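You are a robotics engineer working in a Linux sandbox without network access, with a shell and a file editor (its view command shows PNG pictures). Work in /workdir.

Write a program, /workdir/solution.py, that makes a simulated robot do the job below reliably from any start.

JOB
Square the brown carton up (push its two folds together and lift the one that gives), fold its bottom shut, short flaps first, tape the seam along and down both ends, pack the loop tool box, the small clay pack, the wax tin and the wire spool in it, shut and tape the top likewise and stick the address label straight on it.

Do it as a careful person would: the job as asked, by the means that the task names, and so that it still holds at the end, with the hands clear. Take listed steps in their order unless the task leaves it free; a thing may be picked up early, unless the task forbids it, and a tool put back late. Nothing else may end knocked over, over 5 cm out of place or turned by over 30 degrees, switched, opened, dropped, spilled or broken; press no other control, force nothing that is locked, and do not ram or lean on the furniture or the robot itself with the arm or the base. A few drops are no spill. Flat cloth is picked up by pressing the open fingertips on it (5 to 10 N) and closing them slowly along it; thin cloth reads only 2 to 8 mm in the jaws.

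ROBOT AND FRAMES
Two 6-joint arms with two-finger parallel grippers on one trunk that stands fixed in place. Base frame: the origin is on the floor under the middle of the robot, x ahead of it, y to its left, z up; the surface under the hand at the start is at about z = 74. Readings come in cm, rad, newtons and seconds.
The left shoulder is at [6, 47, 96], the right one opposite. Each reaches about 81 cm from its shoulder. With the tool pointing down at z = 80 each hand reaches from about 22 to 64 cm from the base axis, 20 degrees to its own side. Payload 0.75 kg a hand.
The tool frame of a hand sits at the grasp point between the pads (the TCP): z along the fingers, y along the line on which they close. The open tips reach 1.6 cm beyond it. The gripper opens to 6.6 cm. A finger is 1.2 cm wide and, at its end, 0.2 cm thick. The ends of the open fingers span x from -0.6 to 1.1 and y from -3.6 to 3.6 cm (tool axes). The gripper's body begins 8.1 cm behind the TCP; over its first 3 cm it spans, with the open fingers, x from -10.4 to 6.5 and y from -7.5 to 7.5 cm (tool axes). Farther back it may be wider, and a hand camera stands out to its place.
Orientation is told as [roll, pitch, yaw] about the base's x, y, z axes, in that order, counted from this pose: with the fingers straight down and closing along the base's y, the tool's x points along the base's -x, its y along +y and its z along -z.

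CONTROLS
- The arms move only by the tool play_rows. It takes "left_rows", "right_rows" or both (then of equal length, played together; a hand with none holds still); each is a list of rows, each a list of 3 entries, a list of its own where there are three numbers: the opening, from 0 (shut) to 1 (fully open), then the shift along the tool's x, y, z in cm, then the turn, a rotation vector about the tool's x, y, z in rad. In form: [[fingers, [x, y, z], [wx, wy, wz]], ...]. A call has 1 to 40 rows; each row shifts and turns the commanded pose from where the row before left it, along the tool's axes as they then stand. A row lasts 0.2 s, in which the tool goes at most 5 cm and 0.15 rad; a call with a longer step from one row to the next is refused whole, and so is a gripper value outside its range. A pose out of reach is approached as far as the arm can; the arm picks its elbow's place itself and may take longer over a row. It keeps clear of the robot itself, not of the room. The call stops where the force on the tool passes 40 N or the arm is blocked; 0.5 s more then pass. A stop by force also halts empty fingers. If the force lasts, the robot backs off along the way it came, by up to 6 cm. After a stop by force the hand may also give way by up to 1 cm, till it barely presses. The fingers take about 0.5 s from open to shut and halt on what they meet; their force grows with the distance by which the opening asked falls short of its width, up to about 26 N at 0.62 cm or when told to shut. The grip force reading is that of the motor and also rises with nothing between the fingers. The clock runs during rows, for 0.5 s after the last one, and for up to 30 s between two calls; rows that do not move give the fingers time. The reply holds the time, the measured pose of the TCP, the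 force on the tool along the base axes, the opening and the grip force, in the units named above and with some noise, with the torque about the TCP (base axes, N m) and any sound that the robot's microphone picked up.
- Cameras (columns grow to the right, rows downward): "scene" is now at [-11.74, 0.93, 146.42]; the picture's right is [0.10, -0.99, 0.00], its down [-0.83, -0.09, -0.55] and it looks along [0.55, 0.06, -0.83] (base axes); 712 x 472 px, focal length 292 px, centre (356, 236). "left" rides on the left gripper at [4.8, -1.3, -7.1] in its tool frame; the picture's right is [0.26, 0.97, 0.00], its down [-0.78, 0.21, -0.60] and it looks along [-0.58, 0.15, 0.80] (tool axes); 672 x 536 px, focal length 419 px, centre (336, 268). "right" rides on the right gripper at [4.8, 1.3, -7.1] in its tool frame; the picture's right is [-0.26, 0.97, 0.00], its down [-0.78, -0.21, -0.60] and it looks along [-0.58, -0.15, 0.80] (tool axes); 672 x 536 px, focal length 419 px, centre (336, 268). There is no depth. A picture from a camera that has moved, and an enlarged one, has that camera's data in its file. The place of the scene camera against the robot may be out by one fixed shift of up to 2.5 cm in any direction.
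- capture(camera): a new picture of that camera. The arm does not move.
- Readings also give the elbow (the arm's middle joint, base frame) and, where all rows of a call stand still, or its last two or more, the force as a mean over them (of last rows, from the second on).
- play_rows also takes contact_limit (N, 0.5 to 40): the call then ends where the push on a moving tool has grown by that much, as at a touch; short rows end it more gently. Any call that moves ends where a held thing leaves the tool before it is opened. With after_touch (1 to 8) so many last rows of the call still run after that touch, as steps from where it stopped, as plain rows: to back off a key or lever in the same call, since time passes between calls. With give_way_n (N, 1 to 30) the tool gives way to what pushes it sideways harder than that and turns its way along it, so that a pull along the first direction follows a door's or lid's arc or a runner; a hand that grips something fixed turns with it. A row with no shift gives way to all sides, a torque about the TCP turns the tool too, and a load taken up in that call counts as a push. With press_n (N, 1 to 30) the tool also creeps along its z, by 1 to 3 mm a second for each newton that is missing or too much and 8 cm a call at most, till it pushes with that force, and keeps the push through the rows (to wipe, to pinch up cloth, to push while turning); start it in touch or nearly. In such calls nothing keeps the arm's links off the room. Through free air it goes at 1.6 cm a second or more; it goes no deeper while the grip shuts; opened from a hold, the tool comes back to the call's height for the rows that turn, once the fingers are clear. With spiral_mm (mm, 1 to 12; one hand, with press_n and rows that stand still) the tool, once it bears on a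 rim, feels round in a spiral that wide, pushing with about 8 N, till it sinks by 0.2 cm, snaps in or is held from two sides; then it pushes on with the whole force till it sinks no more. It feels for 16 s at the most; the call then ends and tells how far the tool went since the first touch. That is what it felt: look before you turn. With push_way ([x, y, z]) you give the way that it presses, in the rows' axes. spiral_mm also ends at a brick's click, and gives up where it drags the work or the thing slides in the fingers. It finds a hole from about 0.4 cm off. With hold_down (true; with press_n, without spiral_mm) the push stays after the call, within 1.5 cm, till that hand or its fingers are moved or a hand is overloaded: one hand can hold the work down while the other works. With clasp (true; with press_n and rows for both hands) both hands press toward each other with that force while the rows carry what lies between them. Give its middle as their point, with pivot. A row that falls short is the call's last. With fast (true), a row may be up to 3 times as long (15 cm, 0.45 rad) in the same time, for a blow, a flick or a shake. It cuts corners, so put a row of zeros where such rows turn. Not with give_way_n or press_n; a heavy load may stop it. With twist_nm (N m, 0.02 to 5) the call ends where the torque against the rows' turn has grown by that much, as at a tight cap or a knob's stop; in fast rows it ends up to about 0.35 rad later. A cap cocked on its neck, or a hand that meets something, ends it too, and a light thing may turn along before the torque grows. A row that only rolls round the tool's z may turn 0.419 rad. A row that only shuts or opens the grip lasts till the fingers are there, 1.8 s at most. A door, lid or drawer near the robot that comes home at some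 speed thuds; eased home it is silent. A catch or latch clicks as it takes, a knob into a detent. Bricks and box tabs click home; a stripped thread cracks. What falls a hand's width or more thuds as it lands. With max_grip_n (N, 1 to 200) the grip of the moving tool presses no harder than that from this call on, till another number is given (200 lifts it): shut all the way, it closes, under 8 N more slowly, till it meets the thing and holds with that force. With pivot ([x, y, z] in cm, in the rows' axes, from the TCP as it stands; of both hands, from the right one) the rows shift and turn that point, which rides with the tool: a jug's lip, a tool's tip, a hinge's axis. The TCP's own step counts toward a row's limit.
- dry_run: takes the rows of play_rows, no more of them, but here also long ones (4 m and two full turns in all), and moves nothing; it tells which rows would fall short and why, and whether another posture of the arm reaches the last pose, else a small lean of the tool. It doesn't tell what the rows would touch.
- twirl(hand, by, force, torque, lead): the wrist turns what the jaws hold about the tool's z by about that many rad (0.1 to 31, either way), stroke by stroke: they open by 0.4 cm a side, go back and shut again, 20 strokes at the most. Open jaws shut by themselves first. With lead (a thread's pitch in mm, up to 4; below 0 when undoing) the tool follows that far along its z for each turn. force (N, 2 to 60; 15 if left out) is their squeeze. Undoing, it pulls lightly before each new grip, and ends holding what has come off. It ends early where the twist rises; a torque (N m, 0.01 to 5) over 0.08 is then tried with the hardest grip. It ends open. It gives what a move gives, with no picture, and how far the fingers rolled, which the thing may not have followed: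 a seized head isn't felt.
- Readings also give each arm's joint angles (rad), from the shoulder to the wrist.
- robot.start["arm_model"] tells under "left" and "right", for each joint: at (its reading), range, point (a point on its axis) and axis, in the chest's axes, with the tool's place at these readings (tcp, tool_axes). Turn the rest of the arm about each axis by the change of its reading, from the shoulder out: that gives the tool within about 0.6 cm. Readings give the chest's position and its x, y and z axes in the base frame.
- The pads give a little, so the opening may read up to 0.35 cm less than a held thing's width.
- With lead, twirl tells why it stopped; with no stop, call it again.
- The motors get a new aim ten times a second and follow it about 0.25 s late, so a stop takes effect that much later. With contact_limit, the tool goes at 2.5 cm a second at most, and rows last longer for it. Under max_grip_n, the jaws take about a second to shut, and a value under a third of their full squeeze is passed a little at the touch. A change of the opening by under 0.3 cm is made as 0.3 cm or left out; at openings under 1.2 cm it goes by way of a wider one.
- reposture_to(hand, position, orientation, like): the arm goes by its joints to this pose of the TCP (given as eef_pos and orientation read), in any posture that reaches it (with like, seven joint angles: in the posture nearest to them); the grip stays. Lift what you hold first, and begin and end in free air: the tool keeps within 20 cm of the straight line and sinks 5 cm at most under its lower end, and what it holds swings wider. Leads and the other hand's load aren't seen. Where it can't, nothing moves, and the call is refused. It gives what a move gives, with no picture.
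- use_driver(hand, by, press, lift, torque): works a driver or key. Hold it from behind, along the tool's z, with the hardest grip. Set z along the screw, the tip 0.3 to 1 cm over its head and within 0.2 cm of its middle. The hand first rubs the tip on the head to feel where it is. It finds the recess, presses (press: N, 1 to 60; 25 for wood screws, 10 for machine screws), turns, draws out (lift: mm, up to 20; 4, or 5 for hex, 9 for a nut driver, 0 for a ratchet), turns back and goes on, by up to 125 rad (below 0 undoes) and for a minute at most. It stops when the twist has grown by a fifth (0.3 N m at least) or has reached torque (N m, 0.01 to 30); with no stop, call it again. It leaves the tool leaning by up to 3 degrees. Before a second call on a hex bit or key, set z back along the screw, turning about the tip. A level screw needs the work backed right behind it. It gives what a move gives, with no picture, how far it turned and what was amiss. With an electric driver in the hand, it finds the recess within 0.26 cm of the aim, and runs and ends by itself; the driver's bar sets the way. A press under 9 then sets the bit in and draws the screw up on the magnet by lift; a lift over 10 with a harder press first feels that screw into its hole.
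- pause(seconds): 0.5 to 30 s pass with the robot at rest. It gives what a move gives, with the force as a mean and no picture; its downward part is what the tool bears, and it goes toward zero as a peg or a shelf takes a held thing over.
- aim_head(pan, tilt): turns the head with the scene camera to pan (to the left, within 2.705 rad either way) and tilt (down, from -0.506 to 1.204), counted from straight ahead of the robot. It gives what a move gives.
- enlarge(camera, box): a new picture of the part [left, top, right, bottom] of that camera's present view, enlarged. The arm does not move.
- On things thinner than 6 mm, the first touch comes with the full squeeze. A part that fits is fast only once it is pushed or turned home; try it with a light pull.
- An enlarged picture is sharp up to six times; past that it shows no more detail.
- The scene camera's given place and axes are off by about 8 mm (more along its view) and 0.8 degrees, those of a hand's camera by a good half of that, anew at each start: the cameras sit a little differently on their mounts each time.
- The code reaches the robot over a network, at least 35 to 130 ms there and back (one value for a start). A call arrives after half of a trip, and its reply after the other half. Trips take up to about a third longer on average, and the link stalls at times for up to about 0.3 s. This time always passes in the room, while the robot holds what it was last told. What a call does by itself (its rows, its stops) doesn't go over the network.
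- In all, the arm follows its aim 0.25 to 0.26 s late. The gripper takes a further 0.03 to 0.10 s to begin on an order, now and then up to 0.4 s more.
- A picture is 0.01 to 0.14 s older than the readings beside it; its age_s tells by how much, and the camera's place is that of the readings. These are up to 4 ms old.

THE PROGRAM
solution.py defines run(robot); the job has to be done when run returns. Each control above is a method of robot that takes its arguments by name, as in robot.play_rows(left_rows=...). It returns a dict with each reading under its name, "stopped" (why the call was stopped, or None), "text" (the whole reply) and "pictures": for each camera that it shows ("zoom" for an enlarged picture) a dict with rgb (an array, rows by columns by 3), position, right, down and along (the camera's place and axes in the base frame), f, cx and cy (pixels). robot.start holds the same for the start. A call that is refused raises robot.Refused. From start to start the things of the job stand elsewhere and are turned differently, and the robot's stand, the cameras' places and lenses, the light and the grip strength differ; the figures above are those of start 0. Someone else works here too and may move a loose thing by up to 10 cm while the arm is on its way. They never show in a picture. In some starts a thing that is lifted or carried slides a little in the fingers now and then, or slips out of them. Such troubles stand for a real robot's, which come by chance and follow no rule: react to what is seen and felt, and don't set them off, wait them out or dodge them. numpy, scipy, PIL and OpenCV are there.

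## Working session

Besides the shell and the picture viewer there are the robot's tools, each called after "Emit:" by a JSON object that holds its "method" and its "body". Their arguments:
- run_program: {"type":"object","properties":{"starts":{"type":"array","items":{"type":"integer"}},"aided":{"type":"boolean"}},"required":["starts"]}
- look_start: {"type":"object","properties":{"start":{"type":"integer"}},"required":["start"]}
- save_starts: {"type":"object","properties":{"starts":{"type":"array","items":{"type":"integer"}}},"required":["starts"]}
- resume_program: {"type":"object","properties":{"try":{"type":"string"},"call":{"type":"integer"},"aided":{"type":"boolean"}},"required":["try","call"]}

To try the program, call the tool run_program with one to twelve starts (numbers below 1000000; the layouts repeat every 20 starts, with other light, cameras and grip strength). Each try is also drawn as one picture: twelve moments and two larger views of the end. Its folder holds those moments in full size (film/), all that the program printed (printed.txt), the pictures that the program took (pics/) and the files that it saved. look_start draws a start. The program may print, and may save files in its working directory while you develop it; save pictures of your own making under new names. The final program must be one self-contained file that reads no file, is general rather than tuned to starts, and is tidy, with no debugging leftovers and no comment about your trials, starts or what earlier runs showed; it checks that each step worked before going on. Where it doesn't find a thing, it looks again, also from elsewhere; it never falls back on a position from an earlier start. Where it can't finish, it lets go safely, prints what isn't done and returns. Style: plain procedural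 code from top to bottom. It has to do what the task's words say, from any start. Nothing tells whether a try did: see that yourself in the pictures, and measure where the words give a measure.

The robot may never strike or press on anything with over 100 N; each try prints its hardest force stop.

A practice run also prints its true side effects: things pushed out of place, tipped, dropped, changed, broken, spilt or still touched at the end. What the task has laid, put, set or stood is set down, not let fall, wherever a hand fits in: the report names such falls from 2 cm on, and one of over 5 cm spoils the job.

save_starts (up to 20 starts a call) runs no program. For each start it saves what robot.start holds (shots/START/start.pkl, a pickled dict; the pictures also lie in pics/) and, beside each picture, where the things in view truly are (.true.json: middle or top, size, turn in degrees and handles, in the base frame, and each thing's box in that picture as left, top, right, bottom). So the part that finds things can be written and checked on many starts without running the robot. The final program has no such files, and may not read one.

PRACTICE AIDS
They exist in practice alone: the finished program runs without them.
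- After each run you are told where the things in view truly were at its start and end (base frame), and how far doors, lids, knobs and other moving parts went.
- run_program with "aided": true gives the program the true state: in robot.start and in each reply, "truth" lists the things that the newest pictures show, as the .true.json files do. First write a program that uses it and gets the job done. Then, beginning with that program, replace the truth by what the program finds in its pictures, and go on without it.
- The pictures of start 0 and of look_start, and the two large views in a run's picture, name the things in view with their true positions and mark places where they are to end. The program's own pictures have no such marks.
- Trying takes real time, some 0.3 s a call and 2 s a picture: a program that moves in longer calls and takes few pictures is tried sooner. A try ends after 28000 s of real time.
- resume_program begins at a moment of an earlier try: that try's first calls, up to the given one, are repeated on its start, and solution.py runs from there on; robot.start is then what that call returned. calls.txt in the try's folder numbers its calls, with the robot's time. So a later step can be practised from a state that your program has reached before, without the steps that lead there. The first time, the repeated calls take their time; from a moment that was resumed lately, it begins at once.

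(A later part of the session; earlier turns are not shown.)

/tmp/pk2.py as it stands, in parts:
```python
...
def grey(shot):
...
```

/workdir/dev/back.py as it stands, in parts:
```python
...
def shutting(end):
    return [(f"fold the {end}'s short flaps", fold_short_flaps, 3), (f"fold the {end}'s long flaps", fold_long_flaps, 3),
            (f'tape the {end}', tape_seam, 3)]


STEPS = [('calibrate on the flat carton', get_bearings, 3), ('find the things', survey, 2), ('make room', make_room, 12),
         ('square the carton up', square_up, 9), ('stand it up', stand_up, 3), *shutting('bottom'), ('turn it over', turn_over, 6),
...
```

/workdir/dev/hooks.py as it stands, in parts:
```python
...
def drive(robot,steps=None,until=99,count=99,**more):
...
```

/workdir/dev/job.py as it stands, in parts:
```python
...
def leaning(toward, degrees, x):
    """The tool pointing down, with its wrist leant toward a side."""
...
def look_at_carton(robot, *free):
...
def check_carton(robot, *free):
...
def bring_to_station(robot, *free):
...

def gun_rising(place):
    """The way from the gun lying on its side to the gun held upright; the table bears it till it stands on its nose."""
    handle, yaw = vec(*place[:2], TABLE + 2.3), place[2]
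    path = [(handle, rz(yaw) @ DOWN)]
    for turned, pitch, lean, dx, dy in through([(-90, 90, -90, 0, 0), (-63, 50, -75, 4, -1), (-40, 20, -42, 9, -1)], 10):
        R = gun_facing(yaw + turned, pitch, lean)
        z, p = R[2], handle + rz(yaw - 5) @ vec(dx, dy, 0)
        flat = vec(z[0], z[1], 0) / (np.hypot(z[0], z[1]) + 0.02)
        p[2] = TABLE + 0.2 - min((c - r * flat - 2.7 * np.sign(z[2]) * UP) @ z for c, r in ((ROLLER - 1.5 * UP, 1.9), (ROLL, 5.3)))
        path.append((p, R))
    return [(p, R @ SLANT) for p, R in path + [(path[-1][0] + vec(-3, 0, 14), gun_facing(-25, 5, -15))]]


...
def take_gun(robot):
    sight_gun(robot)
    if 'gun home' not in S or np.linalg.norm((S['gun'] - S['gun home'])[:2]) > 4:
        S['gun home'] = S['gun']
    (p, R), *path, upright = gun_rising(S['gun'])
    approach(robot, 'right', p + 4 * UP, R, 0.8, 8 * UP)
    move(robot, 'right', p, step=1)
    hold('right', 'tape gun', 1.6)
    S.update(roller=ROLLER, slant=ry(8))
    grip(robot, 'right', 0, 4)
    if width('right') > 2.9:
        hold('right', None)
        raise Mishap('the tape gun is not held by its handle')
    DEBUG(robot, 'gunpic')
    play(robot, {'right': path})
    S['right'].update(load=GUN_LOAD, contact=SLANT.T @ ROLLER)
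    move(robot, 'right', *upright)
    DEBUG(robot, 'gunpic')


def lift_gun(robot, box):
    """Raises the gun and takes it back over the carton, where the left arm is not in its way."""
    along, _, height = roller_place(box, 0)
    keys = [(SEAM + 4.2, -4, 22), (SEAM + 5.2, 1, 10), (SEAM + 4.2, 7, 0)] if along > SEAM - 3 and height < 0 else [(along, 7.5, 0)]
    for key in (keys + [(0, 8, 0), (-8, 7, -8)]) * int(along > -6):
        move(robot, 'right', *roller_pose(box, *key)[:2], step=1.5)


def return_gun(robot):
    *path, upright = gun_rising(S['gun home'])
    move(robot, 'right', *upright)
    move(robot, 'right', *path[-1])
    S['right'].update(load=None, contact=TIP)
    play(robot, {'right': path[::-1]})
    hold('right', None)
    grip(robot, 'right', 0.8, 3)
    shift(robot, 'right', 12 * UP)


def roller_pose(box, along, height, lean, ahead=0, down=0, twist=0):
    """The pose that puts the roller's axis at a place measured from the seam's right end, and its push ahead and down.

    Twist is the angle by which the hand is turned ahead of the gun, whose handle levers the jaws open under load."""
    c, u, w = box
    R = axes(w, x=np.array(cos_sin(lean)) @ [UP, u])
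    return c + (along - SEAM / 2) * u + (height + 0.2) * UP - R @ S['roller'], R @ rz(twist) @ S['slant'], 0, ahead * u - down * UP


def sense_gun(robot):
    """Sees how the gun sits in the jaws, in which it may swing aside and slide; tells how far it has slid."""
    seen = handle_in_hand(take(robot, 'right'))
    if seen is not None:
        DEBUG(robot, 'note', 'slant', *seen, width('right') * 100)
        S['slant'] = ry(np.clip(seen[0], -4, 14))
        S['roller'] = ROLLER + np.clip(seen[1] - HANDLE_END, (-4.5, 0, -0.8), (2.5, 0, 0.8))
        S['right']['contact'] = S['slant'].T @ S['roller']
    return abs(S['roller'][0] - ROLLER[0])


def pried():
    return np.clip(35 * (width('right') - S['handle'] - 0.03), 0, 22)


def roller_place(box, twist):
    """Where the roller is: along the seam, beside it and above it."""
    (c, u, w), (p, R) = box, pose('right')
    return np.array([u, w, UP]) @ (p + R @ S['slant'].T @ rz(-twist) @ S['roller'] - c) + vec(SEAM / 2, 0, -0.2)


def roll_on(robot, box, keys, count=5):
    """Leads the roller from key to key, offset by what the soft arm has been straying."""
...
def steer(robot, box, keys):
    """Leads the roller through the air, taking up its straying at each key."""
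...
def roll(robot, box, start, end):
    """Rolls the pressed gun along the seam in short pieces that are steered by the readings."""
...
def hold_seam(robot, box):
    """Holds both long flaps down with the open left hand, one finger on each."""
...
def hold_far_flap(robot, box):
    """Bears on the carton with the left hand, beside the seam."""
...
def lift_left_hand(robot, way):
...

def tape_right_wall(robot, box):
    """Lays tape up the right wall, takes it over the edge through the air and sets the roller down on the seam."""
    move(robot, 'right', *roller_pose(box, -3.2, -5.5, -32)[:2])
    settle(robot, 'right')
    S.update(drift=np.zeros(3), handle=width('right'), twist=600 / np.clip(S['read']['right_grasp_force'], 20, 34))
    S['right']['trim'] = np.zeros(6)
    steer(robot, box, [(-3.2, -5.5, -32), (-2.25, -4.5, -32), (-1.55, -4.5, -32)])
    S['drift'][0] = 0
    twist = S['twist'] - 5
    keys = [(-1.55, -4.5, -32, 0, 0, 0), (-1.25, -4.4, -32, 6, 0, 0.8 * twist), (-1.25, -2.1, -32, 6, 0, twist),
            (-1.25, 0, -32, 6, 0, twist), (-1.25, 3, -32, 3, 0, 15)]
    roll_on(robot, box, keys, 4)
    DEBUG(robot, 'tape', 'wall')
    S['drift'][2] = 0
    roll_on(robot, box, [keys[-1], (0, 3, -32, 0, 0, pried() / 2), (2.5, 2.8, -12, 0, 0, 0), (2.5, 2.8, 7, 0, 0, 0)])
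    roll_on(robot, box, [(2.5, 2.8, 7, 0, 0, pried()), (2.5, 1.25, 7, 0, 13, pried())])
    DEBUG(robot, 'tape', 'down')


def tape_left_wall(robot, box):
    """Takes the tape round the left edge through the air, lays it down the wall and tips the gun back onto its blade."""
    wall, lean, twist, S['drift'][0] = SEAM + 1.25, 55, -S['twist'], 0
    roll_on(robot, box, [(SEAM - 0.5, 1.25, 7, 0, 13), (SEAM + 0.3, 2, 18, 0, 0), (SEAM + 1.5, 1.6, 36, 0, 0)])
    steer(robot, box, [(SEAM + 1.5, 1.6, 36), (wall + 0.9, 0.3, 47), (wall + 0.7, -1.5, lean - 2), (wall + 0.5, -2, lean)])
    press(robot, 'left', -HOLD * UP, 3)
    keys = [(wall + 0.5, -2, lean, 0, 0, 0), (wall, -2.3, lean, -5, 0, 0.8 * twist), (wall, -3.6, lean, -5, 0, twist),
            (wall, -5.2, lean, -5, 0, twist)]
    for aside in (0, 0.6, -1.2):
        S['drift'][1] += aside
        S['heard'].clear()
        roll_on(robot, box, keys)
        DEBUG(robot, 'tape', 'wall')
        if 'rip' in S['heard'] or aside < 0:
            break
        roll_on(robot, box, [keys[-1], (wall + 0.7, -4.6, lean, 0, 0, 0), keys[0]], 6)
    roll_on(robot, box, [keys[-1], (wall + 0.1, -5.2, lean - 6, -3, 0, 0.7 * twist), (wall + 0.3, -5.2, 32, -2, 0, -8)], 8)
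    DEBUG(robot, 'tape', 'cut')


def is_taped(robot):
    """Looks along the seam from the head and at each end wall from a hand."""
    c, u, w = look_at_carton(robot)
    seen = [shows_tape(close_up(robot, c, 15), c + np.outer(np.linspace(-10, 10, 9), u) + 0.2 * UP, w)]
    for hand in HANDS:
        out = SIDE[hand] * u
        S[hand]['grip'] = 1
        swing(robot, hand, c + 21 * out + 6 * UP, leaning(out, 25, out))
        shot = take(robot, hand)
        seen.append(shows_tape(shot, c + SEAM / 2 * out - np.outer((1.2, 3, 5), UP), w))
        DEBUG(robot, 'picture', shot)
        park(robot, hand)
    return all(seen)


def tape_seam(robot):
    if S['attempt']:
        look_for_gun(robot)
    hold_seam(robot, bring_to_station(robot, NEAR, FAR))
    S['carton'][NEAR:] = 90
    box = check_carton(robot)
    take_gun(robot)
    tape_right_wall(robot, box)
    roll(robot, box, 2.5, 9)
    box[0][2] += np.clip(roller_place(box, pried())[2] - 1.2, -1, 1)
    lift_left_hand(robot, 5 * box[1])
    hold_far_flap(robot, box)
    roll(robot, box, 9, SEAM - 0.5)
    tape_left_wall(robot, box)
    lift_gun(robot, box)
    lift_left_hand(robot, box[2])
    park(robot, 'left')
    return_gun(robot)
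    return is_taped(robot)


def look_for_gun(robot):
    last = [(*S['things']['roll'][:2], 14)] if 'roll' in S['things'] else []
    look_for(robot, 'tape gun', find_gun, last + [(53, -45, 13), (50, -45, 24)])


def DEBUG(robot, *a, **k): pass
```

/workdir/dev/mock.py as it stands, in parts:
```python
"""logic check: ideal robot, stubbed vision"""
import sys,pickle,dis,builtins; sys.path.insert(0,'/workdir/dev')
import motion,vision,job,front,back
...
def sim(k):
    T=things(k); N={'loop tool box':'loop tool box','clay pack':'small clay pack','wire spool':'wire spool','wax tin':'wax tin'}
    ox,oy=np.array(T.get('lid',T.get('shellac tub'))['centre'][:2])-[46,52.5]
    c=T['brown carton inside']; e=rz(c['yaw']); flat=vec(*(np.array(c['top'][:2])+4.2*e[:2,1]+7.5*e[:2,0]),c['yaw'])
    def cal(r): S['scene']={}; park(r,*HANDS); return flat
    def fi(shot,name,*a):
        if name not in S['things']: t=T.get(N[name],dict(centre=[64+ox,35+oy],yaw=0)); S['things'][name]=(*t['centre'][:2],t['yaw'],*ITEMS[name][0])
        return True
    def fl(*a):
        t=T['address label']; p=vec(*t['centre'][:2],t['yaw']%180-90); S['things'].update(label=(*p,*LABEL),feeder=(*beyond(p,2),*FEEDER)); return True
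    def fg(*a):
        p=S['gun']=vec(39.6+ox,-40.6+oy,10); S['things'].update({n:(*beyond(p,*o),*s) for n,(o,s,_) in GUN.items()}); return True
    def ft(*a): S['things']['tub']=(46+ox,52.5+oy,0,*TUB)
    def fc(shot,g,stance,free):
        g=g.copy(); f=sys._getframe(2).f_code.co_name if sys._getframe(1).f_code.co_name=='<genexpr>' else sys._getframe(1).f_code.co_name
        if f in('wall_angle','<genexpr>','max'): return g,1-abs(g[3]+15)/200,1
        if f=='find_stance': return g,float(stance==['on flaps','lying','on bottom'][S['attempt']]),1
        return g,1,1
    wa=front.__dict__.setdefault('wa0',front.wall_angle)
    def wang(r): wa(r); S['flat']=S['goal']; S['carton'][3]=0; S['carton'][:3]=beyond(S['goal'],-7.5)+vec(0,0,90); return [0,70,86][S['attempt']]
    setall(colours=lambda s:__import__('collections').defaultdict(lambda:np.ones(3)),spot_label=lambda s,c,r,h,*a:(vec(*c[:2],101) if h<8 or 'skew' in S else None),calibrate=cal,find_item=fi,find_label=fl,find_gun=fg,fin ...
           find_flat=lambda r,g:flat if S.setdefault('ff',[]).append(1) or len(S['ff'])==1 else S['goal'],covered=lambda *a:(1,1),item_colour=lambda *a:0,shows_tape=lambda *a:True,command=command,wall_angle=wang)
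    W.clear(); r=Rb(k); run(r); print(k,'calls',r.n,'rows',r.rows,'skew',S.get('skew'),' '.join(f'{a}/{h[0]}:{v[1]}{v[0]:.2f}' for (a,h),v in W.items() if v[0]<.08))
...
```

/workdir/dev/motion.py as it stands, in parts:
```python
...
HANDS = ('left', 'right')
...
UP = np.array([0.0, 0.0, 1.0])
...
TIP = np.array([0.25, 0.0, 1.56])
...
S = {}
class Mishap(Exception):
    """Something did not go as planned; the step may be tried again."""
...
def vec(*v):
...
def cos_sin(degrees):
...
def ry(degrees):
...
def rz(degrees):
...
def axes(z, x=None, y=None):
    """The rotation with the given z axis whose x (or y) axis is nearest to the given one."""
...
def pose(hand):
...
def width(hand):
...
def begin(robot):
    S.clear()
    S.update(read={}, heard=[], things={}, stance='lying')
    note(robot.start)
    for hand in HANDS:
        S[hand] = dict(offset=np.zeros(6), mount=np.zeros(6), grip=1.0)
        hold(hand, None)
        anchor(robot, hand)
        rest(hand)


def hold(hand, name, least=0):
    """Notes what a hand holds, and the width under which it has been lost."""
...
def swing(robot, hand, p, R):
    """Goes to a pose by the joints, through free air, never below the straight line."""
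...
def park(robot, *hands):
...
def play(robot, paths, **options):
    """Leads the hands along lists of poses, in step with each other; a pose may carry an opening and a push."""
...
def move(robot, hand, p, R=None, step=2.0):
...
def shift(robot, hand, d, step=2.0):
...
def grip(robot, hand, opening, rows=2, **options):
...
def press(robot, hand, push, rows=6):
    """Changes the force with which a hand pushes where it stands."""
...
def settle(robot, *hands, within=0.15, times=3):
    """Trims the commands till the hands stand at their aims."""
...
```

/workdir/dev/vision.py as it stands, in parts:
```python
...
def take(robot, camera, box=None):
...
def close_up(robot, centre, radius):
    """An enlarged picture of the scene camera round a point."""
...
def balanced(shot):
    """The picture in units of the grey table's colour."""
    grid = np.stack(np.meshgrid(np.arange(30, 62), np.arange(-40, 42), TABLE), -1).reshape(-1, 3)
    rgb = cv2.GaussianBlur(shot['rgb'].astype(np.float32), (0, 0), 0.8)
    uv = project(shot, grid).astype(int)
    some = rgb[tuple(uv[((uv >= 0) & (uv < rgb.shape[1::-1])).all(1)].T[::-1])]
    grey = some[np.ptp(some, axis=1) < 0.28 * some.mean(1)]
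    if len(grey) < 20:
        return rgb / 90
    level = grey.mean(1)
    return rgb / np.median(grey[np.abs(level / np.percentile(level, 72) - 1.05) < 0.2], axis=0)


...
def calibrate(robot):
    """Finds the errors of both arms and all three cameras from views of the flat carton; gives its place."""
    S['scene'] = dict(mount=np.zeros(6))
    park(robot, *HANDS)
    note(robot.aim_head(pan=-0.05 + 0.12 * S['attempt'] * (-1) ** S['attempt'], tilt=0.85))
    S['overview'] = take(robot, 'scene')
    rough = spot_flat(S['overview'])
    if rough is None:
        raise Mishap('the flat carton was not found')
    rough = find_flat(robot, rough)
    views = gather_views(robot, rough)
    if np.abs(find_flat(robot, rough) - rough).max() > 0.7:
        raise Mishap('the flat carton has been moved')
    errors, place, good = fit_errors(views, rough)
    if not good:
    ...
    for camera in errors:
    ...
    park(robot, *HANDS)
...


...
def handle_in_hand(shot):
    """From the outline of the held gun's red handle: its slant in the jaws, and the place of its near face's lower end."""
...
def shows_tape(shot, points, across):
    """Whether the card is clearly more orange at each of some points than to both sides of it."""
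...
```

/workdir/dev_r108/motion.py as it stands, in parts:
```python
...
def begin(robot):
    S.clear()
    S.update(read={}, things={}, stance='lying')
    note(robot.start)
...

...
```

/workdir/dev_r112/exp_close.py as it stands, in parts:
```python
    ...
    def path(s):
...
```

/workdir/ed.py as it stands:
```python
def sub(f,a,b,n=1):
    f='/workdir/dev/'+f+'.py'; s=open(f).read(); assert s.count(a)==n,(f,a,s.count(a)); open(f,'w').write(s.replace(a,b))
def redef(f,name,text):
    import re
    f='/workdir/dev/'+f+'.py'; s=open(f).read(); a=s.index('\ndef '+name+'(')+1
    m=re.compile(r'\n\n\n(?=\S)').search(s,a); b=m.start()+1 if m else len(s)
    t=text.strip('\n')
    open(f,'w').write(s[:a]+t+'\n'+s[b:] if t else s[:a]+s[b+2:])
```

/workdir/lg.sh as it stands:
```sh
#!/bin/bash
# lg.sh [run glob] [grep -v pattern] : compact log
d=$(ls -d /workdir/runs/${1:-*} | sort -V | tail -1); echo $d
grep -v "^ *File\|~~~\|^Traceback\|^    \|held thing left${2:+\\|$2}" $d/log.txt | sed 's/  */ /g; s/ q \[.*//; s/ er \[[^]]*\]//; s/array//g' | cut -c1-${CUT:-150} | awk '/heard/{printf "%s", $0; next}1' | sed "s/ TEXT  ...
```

```bash
cd /workdir && cat > /tmp/e.py <<'E'
import sys; sys.path.insert(0,'/workdir')
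from ed import *
sub('job',"""    S.update(roller=ROLLER, slant=ry(8))
""","""    S.update(slant=ry(8), slid=0)
""")
sub('job',"""    DEBUG(robot, 'gunpic')
    play(robot, {'right': path})
    S['right'].update(load=GUN_LOAD, contact=SLANT.T @ ROLLER)
    move(robot, 'right', *upright)
    DEBUG(robot, 'gunpic')
""","""    play(robot, {'right': path})
    S['right'].update(load=GUN_LOAD, contact=S['slant'].T @ ROLLER)
    move(robot, 'right', *upright)
""")
redef('job','return_gun','''
def return_gun(robot):
    move(robot, 'right', *gun_rising(S['gun home'], S['slid'])[-1])
    sense_gun(robot, 9)
    *path, _ = gun_rising(S['gun home'], S['slid'])
    move(robot, 'right', *path[-1])
    S['right'].update(load=None, contact=TIP)
    play(robot, {'right': path[::-1]})
    hold('right', None)
    grip(robot, 'right', 0.8, 3)
    shift(robot, 'right', 12 * UP)
''')
sub('job',"def gun_rising(place):","def gun_rising(place, slid=0):")
sub('job',"    return [(p, R @ SLANT) for p, R in path","    return [(p + slid * R[:, 0], R @ SLANT) for p, R in path")
redef('job','roller_pose','''
def roller_pose(box, along, height, lean, ahead=0, down=0, twist=0):
    """The pose that puts the roller's axis at a place measured from the seam's right end, and its push ahead and down.

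    Twist is the angle by which the hand is turned ahead of the gun, whose handle levers the jaws open under load
    and swings a little away from the robot."""
    c, u, w = box
    R, roller = axes(w, x=np.array(cos_sin(lean)) @ [UP, u]), S['slant'] @ S['right']['contact']
    point = c + (along - SEAM / 2) * u + (height + 0.2) * UP - abs(twist) / 30 * w
    return point - R @ roller, R @ rz(twist) @ S['slant'], 0, ahead * u - down * UP
''')
redef('job','sense_gun','''
def sense_gun(robot, limit=4):
    """Sees how the gun has swung and slid in the jaws. The hand makes up for only a part of the swing, to keep within reach."""
    seen = handle_in_hand(take(robot, 'right'))
    if seen is not None:
        DEBUG(robot, 'note', 'slant', *seen, width('right') * 100)
        slant, off = np.clip(seen[0], -5, 15), np.clip(seen[1] - HANDLE_END, (-5, 0, -0.8), (2.5, 0, 0.8))
        S.update(slant=ry(np.clip(8, slant, slant + 5)), slid=-off[0])
        S['right']['contact'] = ry(-slant) @ (ROLLER + off)
    if abs(S['slid']) > limit:
        raise Mishap('the tape gun has slid in the jaws')
''')
redef('job','pried','''
def pried():
    return np.clip(35 * (width('right') - 2.21), 0, 22)
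''')
redef('job','roller_place','''
def roller_place(box, twist):
    """Where the roller is: along the seam, beside it and above it."""
    (c, u, w), (p, R) = box, pose('right')
    roller = p + R @ S['slant'].T @ rz(-twist) @ S['slant'] @ S['right']['contact']
    return np.array([u, w, UP]) @ (roller - c) + vec(SEAM / 2, 0, -0.2)
''')
redef('job','tape_right_wall','''
def tape_right_wall(robot, box, twist):
    """Lays tape up the right wall, from below its place, and leaves the wall at the top."""
    steer(robot, box, [(-3.2, -5, -32), (-2.25, -4.7, -32), (-1.55, -4.7, -32)])
    S['drift'][0] = 0
    roll_on(robot, box, [(-1.55, -4.7, -32, 0, 0, 0), (-1.25, -5, -32, 6, 0, 0.8 * twist), (-1.25, -4.6, -32, 6, 0, twist),
                         (-1.25, -2.3, -32, 6, 0, twist), (-1.25, 0, -32, 6, 0, twist), (-1.25, 4.2, -32, 3, 0, 0.8 * twist)], 4)
    DEBUG(robot, 'tape', 'wall')
    S['drift'][2] = 0
    roll_on(robot, box, [(-1.25, 4.2, -32, 3, 0, 0.8 * twist), (0, 4.2, -32, 0, 0, pried() / 2), (2.5, 4.2, -12, 0, 0, 0)])


def start_seam(robot, box, wall_too):
    """Begins at the right wall, or over it; then sets the roller down on the seam."""
    beside_wall = (-3.2, -5, -32) if wall_too else (-3.2, 4.2, -20)
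    move(robot, 'right', *roller_pose(box, *beside_wall)[:2])
    sense_gun(robot, 1.7)
    move(robot, 'right', *roller_pose(box, *beside_wall)[:2])
    settle(robot, 'right')
    S['drift'], S['right']['trim'] = np.zeros(3), np.zeros(6)
    if wall_too:
        tape_right_wall(robot, box, 14 + S['attempt'])
    move(robot, 'right', *roller_pose(box, 2.5, 4.2, 7)[:2], step=1)
    sense_gun(robot)
    roll_on(robot, box, [(2.5, 4.2, 7, 0, 0, 0), (1.5, 3, 7, 0, 0, pried()), (1.5, 1.25, 7, 0, 13, pried())])
    DEBUG(robot, 'tape', 'down')
''')
redef('job','tape_left_wall','''
def tape_left_wall(robot, box, twist):
    """Takes the tape round the left edge through the air, lays it down the wall and tips the gun back onto its blade."""
    wall, lean, S['drift'][0] = SEAM + 1.25, 55, 0
    roll_on(robot, box, [(SEAM - 0.5, 1.25, 7, 0, 13), (SEAM + 0.3, 2.3, 18, 0, 0)])
    sense_gun(robot)
    roll_on(robot, box, [(SEAM + 0.3, 2.3, 18), (SEAM + 1.5, 1.6, 36)])
    steer(robot, box, [(SEAM + 1.5, 1.6, 36), (wall + 0.9, 0.3, 47), (wall + 0.7, -1.3, lean - 2), (wall + 0.5, -1.7, lean)])
    press(robot, 'left', -HOLD * UP, 3)
    keys = [(wall + 0.5, -1.7, lean, 0, 0, 0), (wall, -1.4, lean, -5, 0, 0.8 * twist), (wall, -3.2, lean, -5, 0, twist),
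            (wall, -5.4, lean, -5, 0, twist)]
    roll_on(robot, box, keys)
    DEBUG(robot, 'tape', 'wall')
    roll_on(robot, box, [keys[-1], (wall + 0.1, -5.4, lean - 6, -3, 0, 0.7 * twist), (wall + 0.3, -5.2, 32, -2, 0, -8)], 8)
    DEBUG(robot, 'tape', 'cut')
''')
redef('job','is_taped','''
def taped_parts(robot):
    """Looks for tape along the seam from the head, and on the left and the right wall from the hands."""
    c, u, w = look_at_carton(robot, NEAR, FAR)
    seen = [shows_tape(close_up(robot, c, 15), c + np.outer(np.linspace(-10, 10, 9), u) + 0.2 * UP, w)]
    for hand in HANDS:
        out = SIDE[hand] * u
        S[hand]['grip'] = 1
        swing(robot, hand, c + 21 * out + 6 * UP, leaning(out, 25, out))
        shot = take(robot, hand)
        seen.append(shows_tape(shot, c + SEAM / 2 * out - np.outer((1.2, 3, 5), UP), w))
        DEBUG(robot, 'picture', shot)
        park(robot, hand)
    return seen
''')
redef('job','tape_seam','''
def tape_seam(robot):
    """Runs the gun over the carton, each time a little to another side; done when the tape is seen all the way."""
    taped = taped_parts(robot) if S['attempt'] else [False] * 3
    if all(taped):
        S['carton'][NEAR:] = 90
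        return True
    if S['attempt']:
        look_for_gun(robot)
    hold_seam(robot, bring_to_station(robot, NEAR, FAR))
    S['carton'][NEAR:] = 90
    box = c, u, w = check_carton(robot)
    c += (0, -0.6, 0.6)[S['attempt'] % 3] * w
    take_gun(robot)
    start_seam(robot, box, not taped[2])
    roll(robot, box, 1.5, 9)
    c[2] += np.clip(roller_place(box, pried())[2] - 1.2, -1, 1)
    lift_left_hand(robot, 5 * u)
    hold_far_flap(robot, box)
    roll(robot, box, 9, SEAM - 0.5)
    tape_left_wall(robot, box, -17 - S['attempt'])
    lift_gun(robot, box)
    lift_left_hand(robot, w)
    park(robot, 'left')
    return_gun(robot)
    return False
''')
sub('back',"(f'tape the {end}', tape_seam, 3)","(f'tape the {end}', tape_seam, 7)")
sub('back',"get_bearings, 3)","get_bearings, 6)")
sub('motion',"""    S['heard'] += re.findall(r'\\w+', ' '.join(re.findall(r'heard:(.*)', reply['text'])))
""","")
sub('motion',"read={}, heard=[], things","read={}, things")
sub('vision',"pan=-0.05 + 0.12 * S['attempt'] * (-1) ** S['attempt']","pan=(-0.05, -0.17, 0.15)[S['attempt'] % 3]")
sub('vision',"""    level = grey.mean(1)
    return rgb / np.median(grey[np.abs(level / np.percentile(level, 72) - 1.05) < 0.2], axis=0)""","""    level = grey.mean(1)
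    return rgb / np.median(grey[np.abs(level / np.percentile(level, 72, method='nearest') - 1.05) < 0.2], axis=0)""")
sub('mock',"shows_tape=lambda *a:True,","shows_tape=lambda *a:True,handle_in_hand=lambda s:HH,")
sub('mock',"W={}\n","W={}; HH=(float(sys.argv[2]),HANDLE_END-vec(float(sys.argv[3]),0,0)) if len(sys.argv)>3 else None\n")
E
python3 /tmp/e.py && python3 -c "import numpy; print(numpy.__version__)" && python3 dev/mock.py "[2,6]" && python3 dev/mock.py "[2,6]" 0 1.6; grep -n "Mean of empty" -B1 -A2 runs/113_*/printed.txt | head -12
```

```text
2.3.5
The carton is packed, taped and labelled.
2 calls 462 rows 4409 skew -15 
The carton is packed, taped and labelled.
6 calls 462 rows 4406 skew 0 
The carton is packed, taped and labelled.
2 calls 462 rows 4409 skew -15 start_seam/r:lo30.04 tape_right_wall/r:lo30.05
The carton is packed, taped and labelled.
6 calls 462 rows 4406 skew 0 
runs/113_start40/printed.txt-1-While trying to square the carton up: stopped in row 15 (right hand): the force on the tool passed its limit at 40 N (the readings are from after the stop); the commanded pose is now the measured one
runs/113_start40/printed.txt:2:
numpy/_core/fromnumeric.py:3860: RuntimeWarning: Mean of empty slice.
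runs/113_start40/printed.txt-3-  return _methods._mean(a, axis=axis, dtype=dtype,
runs/113_start40/printed.txt-4-
numpy/_core/_methods.py:136: RuntimeWarning: invalid value encountered in divide
```

```bash
cd /workdir && cat > /tmp/e.py <<'E'
import sys; sys.path.insert(0,'/workdir')
from ed import *
sub('job',"(1.5, 3, 7, 0, 0, pried()), (1.5, 1.25, 7, 0, 13, pried())","(2, 3, 7, 0, 0, pried()), (2, 1.25, 7, 0, 13, pried())")
sub('job',"roll(robot, box, 1.5, 9)","roll(robot, box, 2, 9)")
E
python3 /tmp/e.py; cat > solution.py <<'E'
import sys; sys.path.insert(0,'/workdir/dev')
from hooks import *
def run(robot): drive(robot,count=1)
E
sed -i "s/    elif tag=='gunpic'.*//" dev/hooks.py; grep -n "SLANT" dev/hooks.py | cut -c1-60
```

```text
33:            if g and k: log('   true gun',(np.array([u,w,
```

Emit:
{"method": "resume_program", "body": {"try": "113_start39", "call": 602, "aided": true}}

```text
start 39: the program ran to its end; ended at 1436 s after 90 calls; force stops 0; side effects: none; picture: runs/123_start39/film.png
truly, at the start (base frame, cm): loop tool box middle [62.6, 32.0, 75.2], turned 79.0 degrees; brown carton inside top [44.1, -5.1, 81.8], turned -126.0 degrees; small clay pack middle [45.7, 31.7, 75.6], turned 161.0 degrees; wax tin middle [28.1, 27.8, 75.3], turned 97.0 degrees; wire spool middle [31.7, 13.7, 75.7], turned 171.0 degrees; address label middle [53.5, 15.0, 81.5], turned -76.0 degrees; brown carton back bottom flap middle [31.7, -14.6, 75.1], turned to 0.0 degrees (shut 90.0, open 0.0); brown carton front bottom flap middle [40.5, -2.5, 74.2], turned to 0.0 degrees (shut 90.0, open 0.0); brown carton back wall middle [38.7, -19.7, 75.1], turned to 178.0 degrees (shut 90.0, open 0.0); brown carton left bottom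 flap middle [42.9, 0.1, 74.8], turned to 0.0 degrees (shut 90.0, open 0.0); lid middle [41.0, 47.5, 84.6], turned -90.0 degrees; brown carton left wall middle [49.6, -4.7, 74.8], turned to 2.0 degrees (shut 90.0, open 0.0); shellac tub middle [41.0, 47.5, 79.4], turned -90.0 degrees; brown carton back top flap middle [45.7, -24.8, 75.1], turned to 0.0 degrees (shut 90.0, open 0.0); label feeder middle [56.0, 15.7, 77.7], turned -76.0 degrees; brown carton front top flap middle [54.5, -12.7, 74.2], turned to 0.0 degrees (shut 90.0, open 0.0)
truly, at the end (base frame, cm): brown carton middle [41.0, -8.6, 79.0], turned -77.0 degrees; address label middle [53.5, 15.0, 81.5], turned -76.0 degrees; lid middle [41.0, 47.5, 84.6], turned -90.0 degrees; lid middle [41.0, -67.0, 84.6], turned -90.0 degrees; shellac tub middle [41.0, 47.5, 79.4], turned -90.0 degrees; clay slip tub middle [41.0, -67.0, 79.4], turned -90.0 degrees; red tape gun middle [43.4, -43.1, 76.9], turned 6.0 degrees
truly, parts that move: brown carton back bottom flap turns from 90 (shut) to 0 (open) degrees: 0 at the start, 0 to 0 on the way, 0 at the end; brown carton front bottom flap turns from 90 (shut) to 0 (open) degrees: 0 at the start, 0 to 0 on the way, 0 at the end; brown carton back wall turns from 90 (shut) to 0 (open) degrees: 178 at the start, 91.6 to 178 on the way, 91.6 at the end; brown carton left bottom flap turns from 90 (shut) to 0 (open) degrees: 0 at the start, 0 to 0 on the way, 0 at the end; brown carton left wall turns from 90 (shut) to 0 (open) degrees: 2 at the start, 2 to 88.4 on the way, 88.4 at the end; brown carton back top flap turns from 90 (shut) to 0 (open) degrees: 0 at the start, 0 to 90.4 on the way, 90.3 at the end; brown carton front top flap turns from 90 (shut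) to 0 (open) degrees: 0 at the start, 0 to 90.5 on the way, 90.5 at the end; brown carton left top flap turns from 90 (shut) to 0 (open) degrees: 97.7 at the start, 97.7 to 97.7 on the way, 97.7 at the end
```

```bash
cd /workdir && CUT=130 TAIL=45 ./lg.sh "123*"; grep -h "== done 1 " runs/113_start39/log.txt
```

```text
/workdir/runs/123_start39
[605] carton [ 33.2 -10.5 13.3 1.9 51.5 51. 97.5 85.5] 0.67 0.94 
[611] carton [ 33.2 -10.5 13.3 0.9 90. 90. 90. 90. ] 0.54 0.88 lt98 lw88 ft90 bt90 rt91
[614] gun 0.64 [ 36.3 -45.9 5.6] ('err', ([-8.8, -2.6]), 0)
[617] gun 0.68 [ 36.8 -45.9 4.5] ('err', ([-8.3, -2.6]), -2)
[627] note slant 8.4 [-3.2 0.2 -1.5] 219.0
[631] tape [ -1.6 -4.7 -32. ] r [-1.5 0.3 -4.3] F [-2. -3. -1.] L [-1. -2. 18.] w 2.19
 [632] rip, snap, rip, snap, rip, rip[632] tape wall r [ 0.9 -0.7 6. ] F [ -1. -0. -11.] L [ 0. -3. 17.] w 2.32
[636] note slant 3.9 [-4.2 0.3 -1.4] 219.0
 [637] rip[637] tape down r [ 1.7 -0.4 1.1] F [-0. 1. 4.] L [-1. -3. 17.] w 2.19
 [638] rip [639] rip [640] rip[640] tape [9. 1.2 7. ] r [ 8.9 -0.1 1. ] F [ 0. -6. 4.] L [-0. -2. 18.] w 2.19
 [650] rip [651] rip [652] rip [653] rip [654] rip [655] rip[655] tape [22.2 1.2 7. ] r [22.7 -0.4 0.5] F [ 0. -5. -0.] L [-0. 1. 15.] w 2.19
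[658] note slant 4.4 [-4.2 0.2 -1.4] 219.0
[662] tape [24.4 -1.7 55. ] r [24.6 0.1 -1.7] F [-1. -2. -3.] L [-1. -1. 16.] w 2.19
 [664] rip, rip, snap, rip[664] tape wall r [23.6 -0.2 -5.2] F [-1. -4. -2.] L [-3. 1. 19.] w 2.67
[665] tape cut r [26.1 -0.1 -6.4] F [-0. 10. -8.] L [-0. 0. 20.] w 2.67
 [667] snap[676] note slant 2.8 [-5. 0.1 -1.4] 219.0
[683] carton [ 33.2 -10.5 13.5 0.8 89. 89.5 90. 90. ] 0.59 1.00 
[684] note tint [3.7 3.8 3.7 3.8 3.8 3.8 3.8 3.8 4. ]
[687] note tint [2.7 3.1 2.6]
[691] note tint [3.5 3.3 3.3]
== done 16 tape the top tries 2 call 692 t 1435.9 gun [43.4, -43.1] 6.0
== done 1 find the things tries 1 call 76 t 140.5 gun [43.4, -43.3] 5.0
```

```bash
cd /workdir && cat > solution.py <<'E'
import sys; sys.path.insert(0,'/workdir/dev')
from hooks import *
def run(robot): drive(robot)
E
cp -r dev dev_r124
```

```text
(no output)
```

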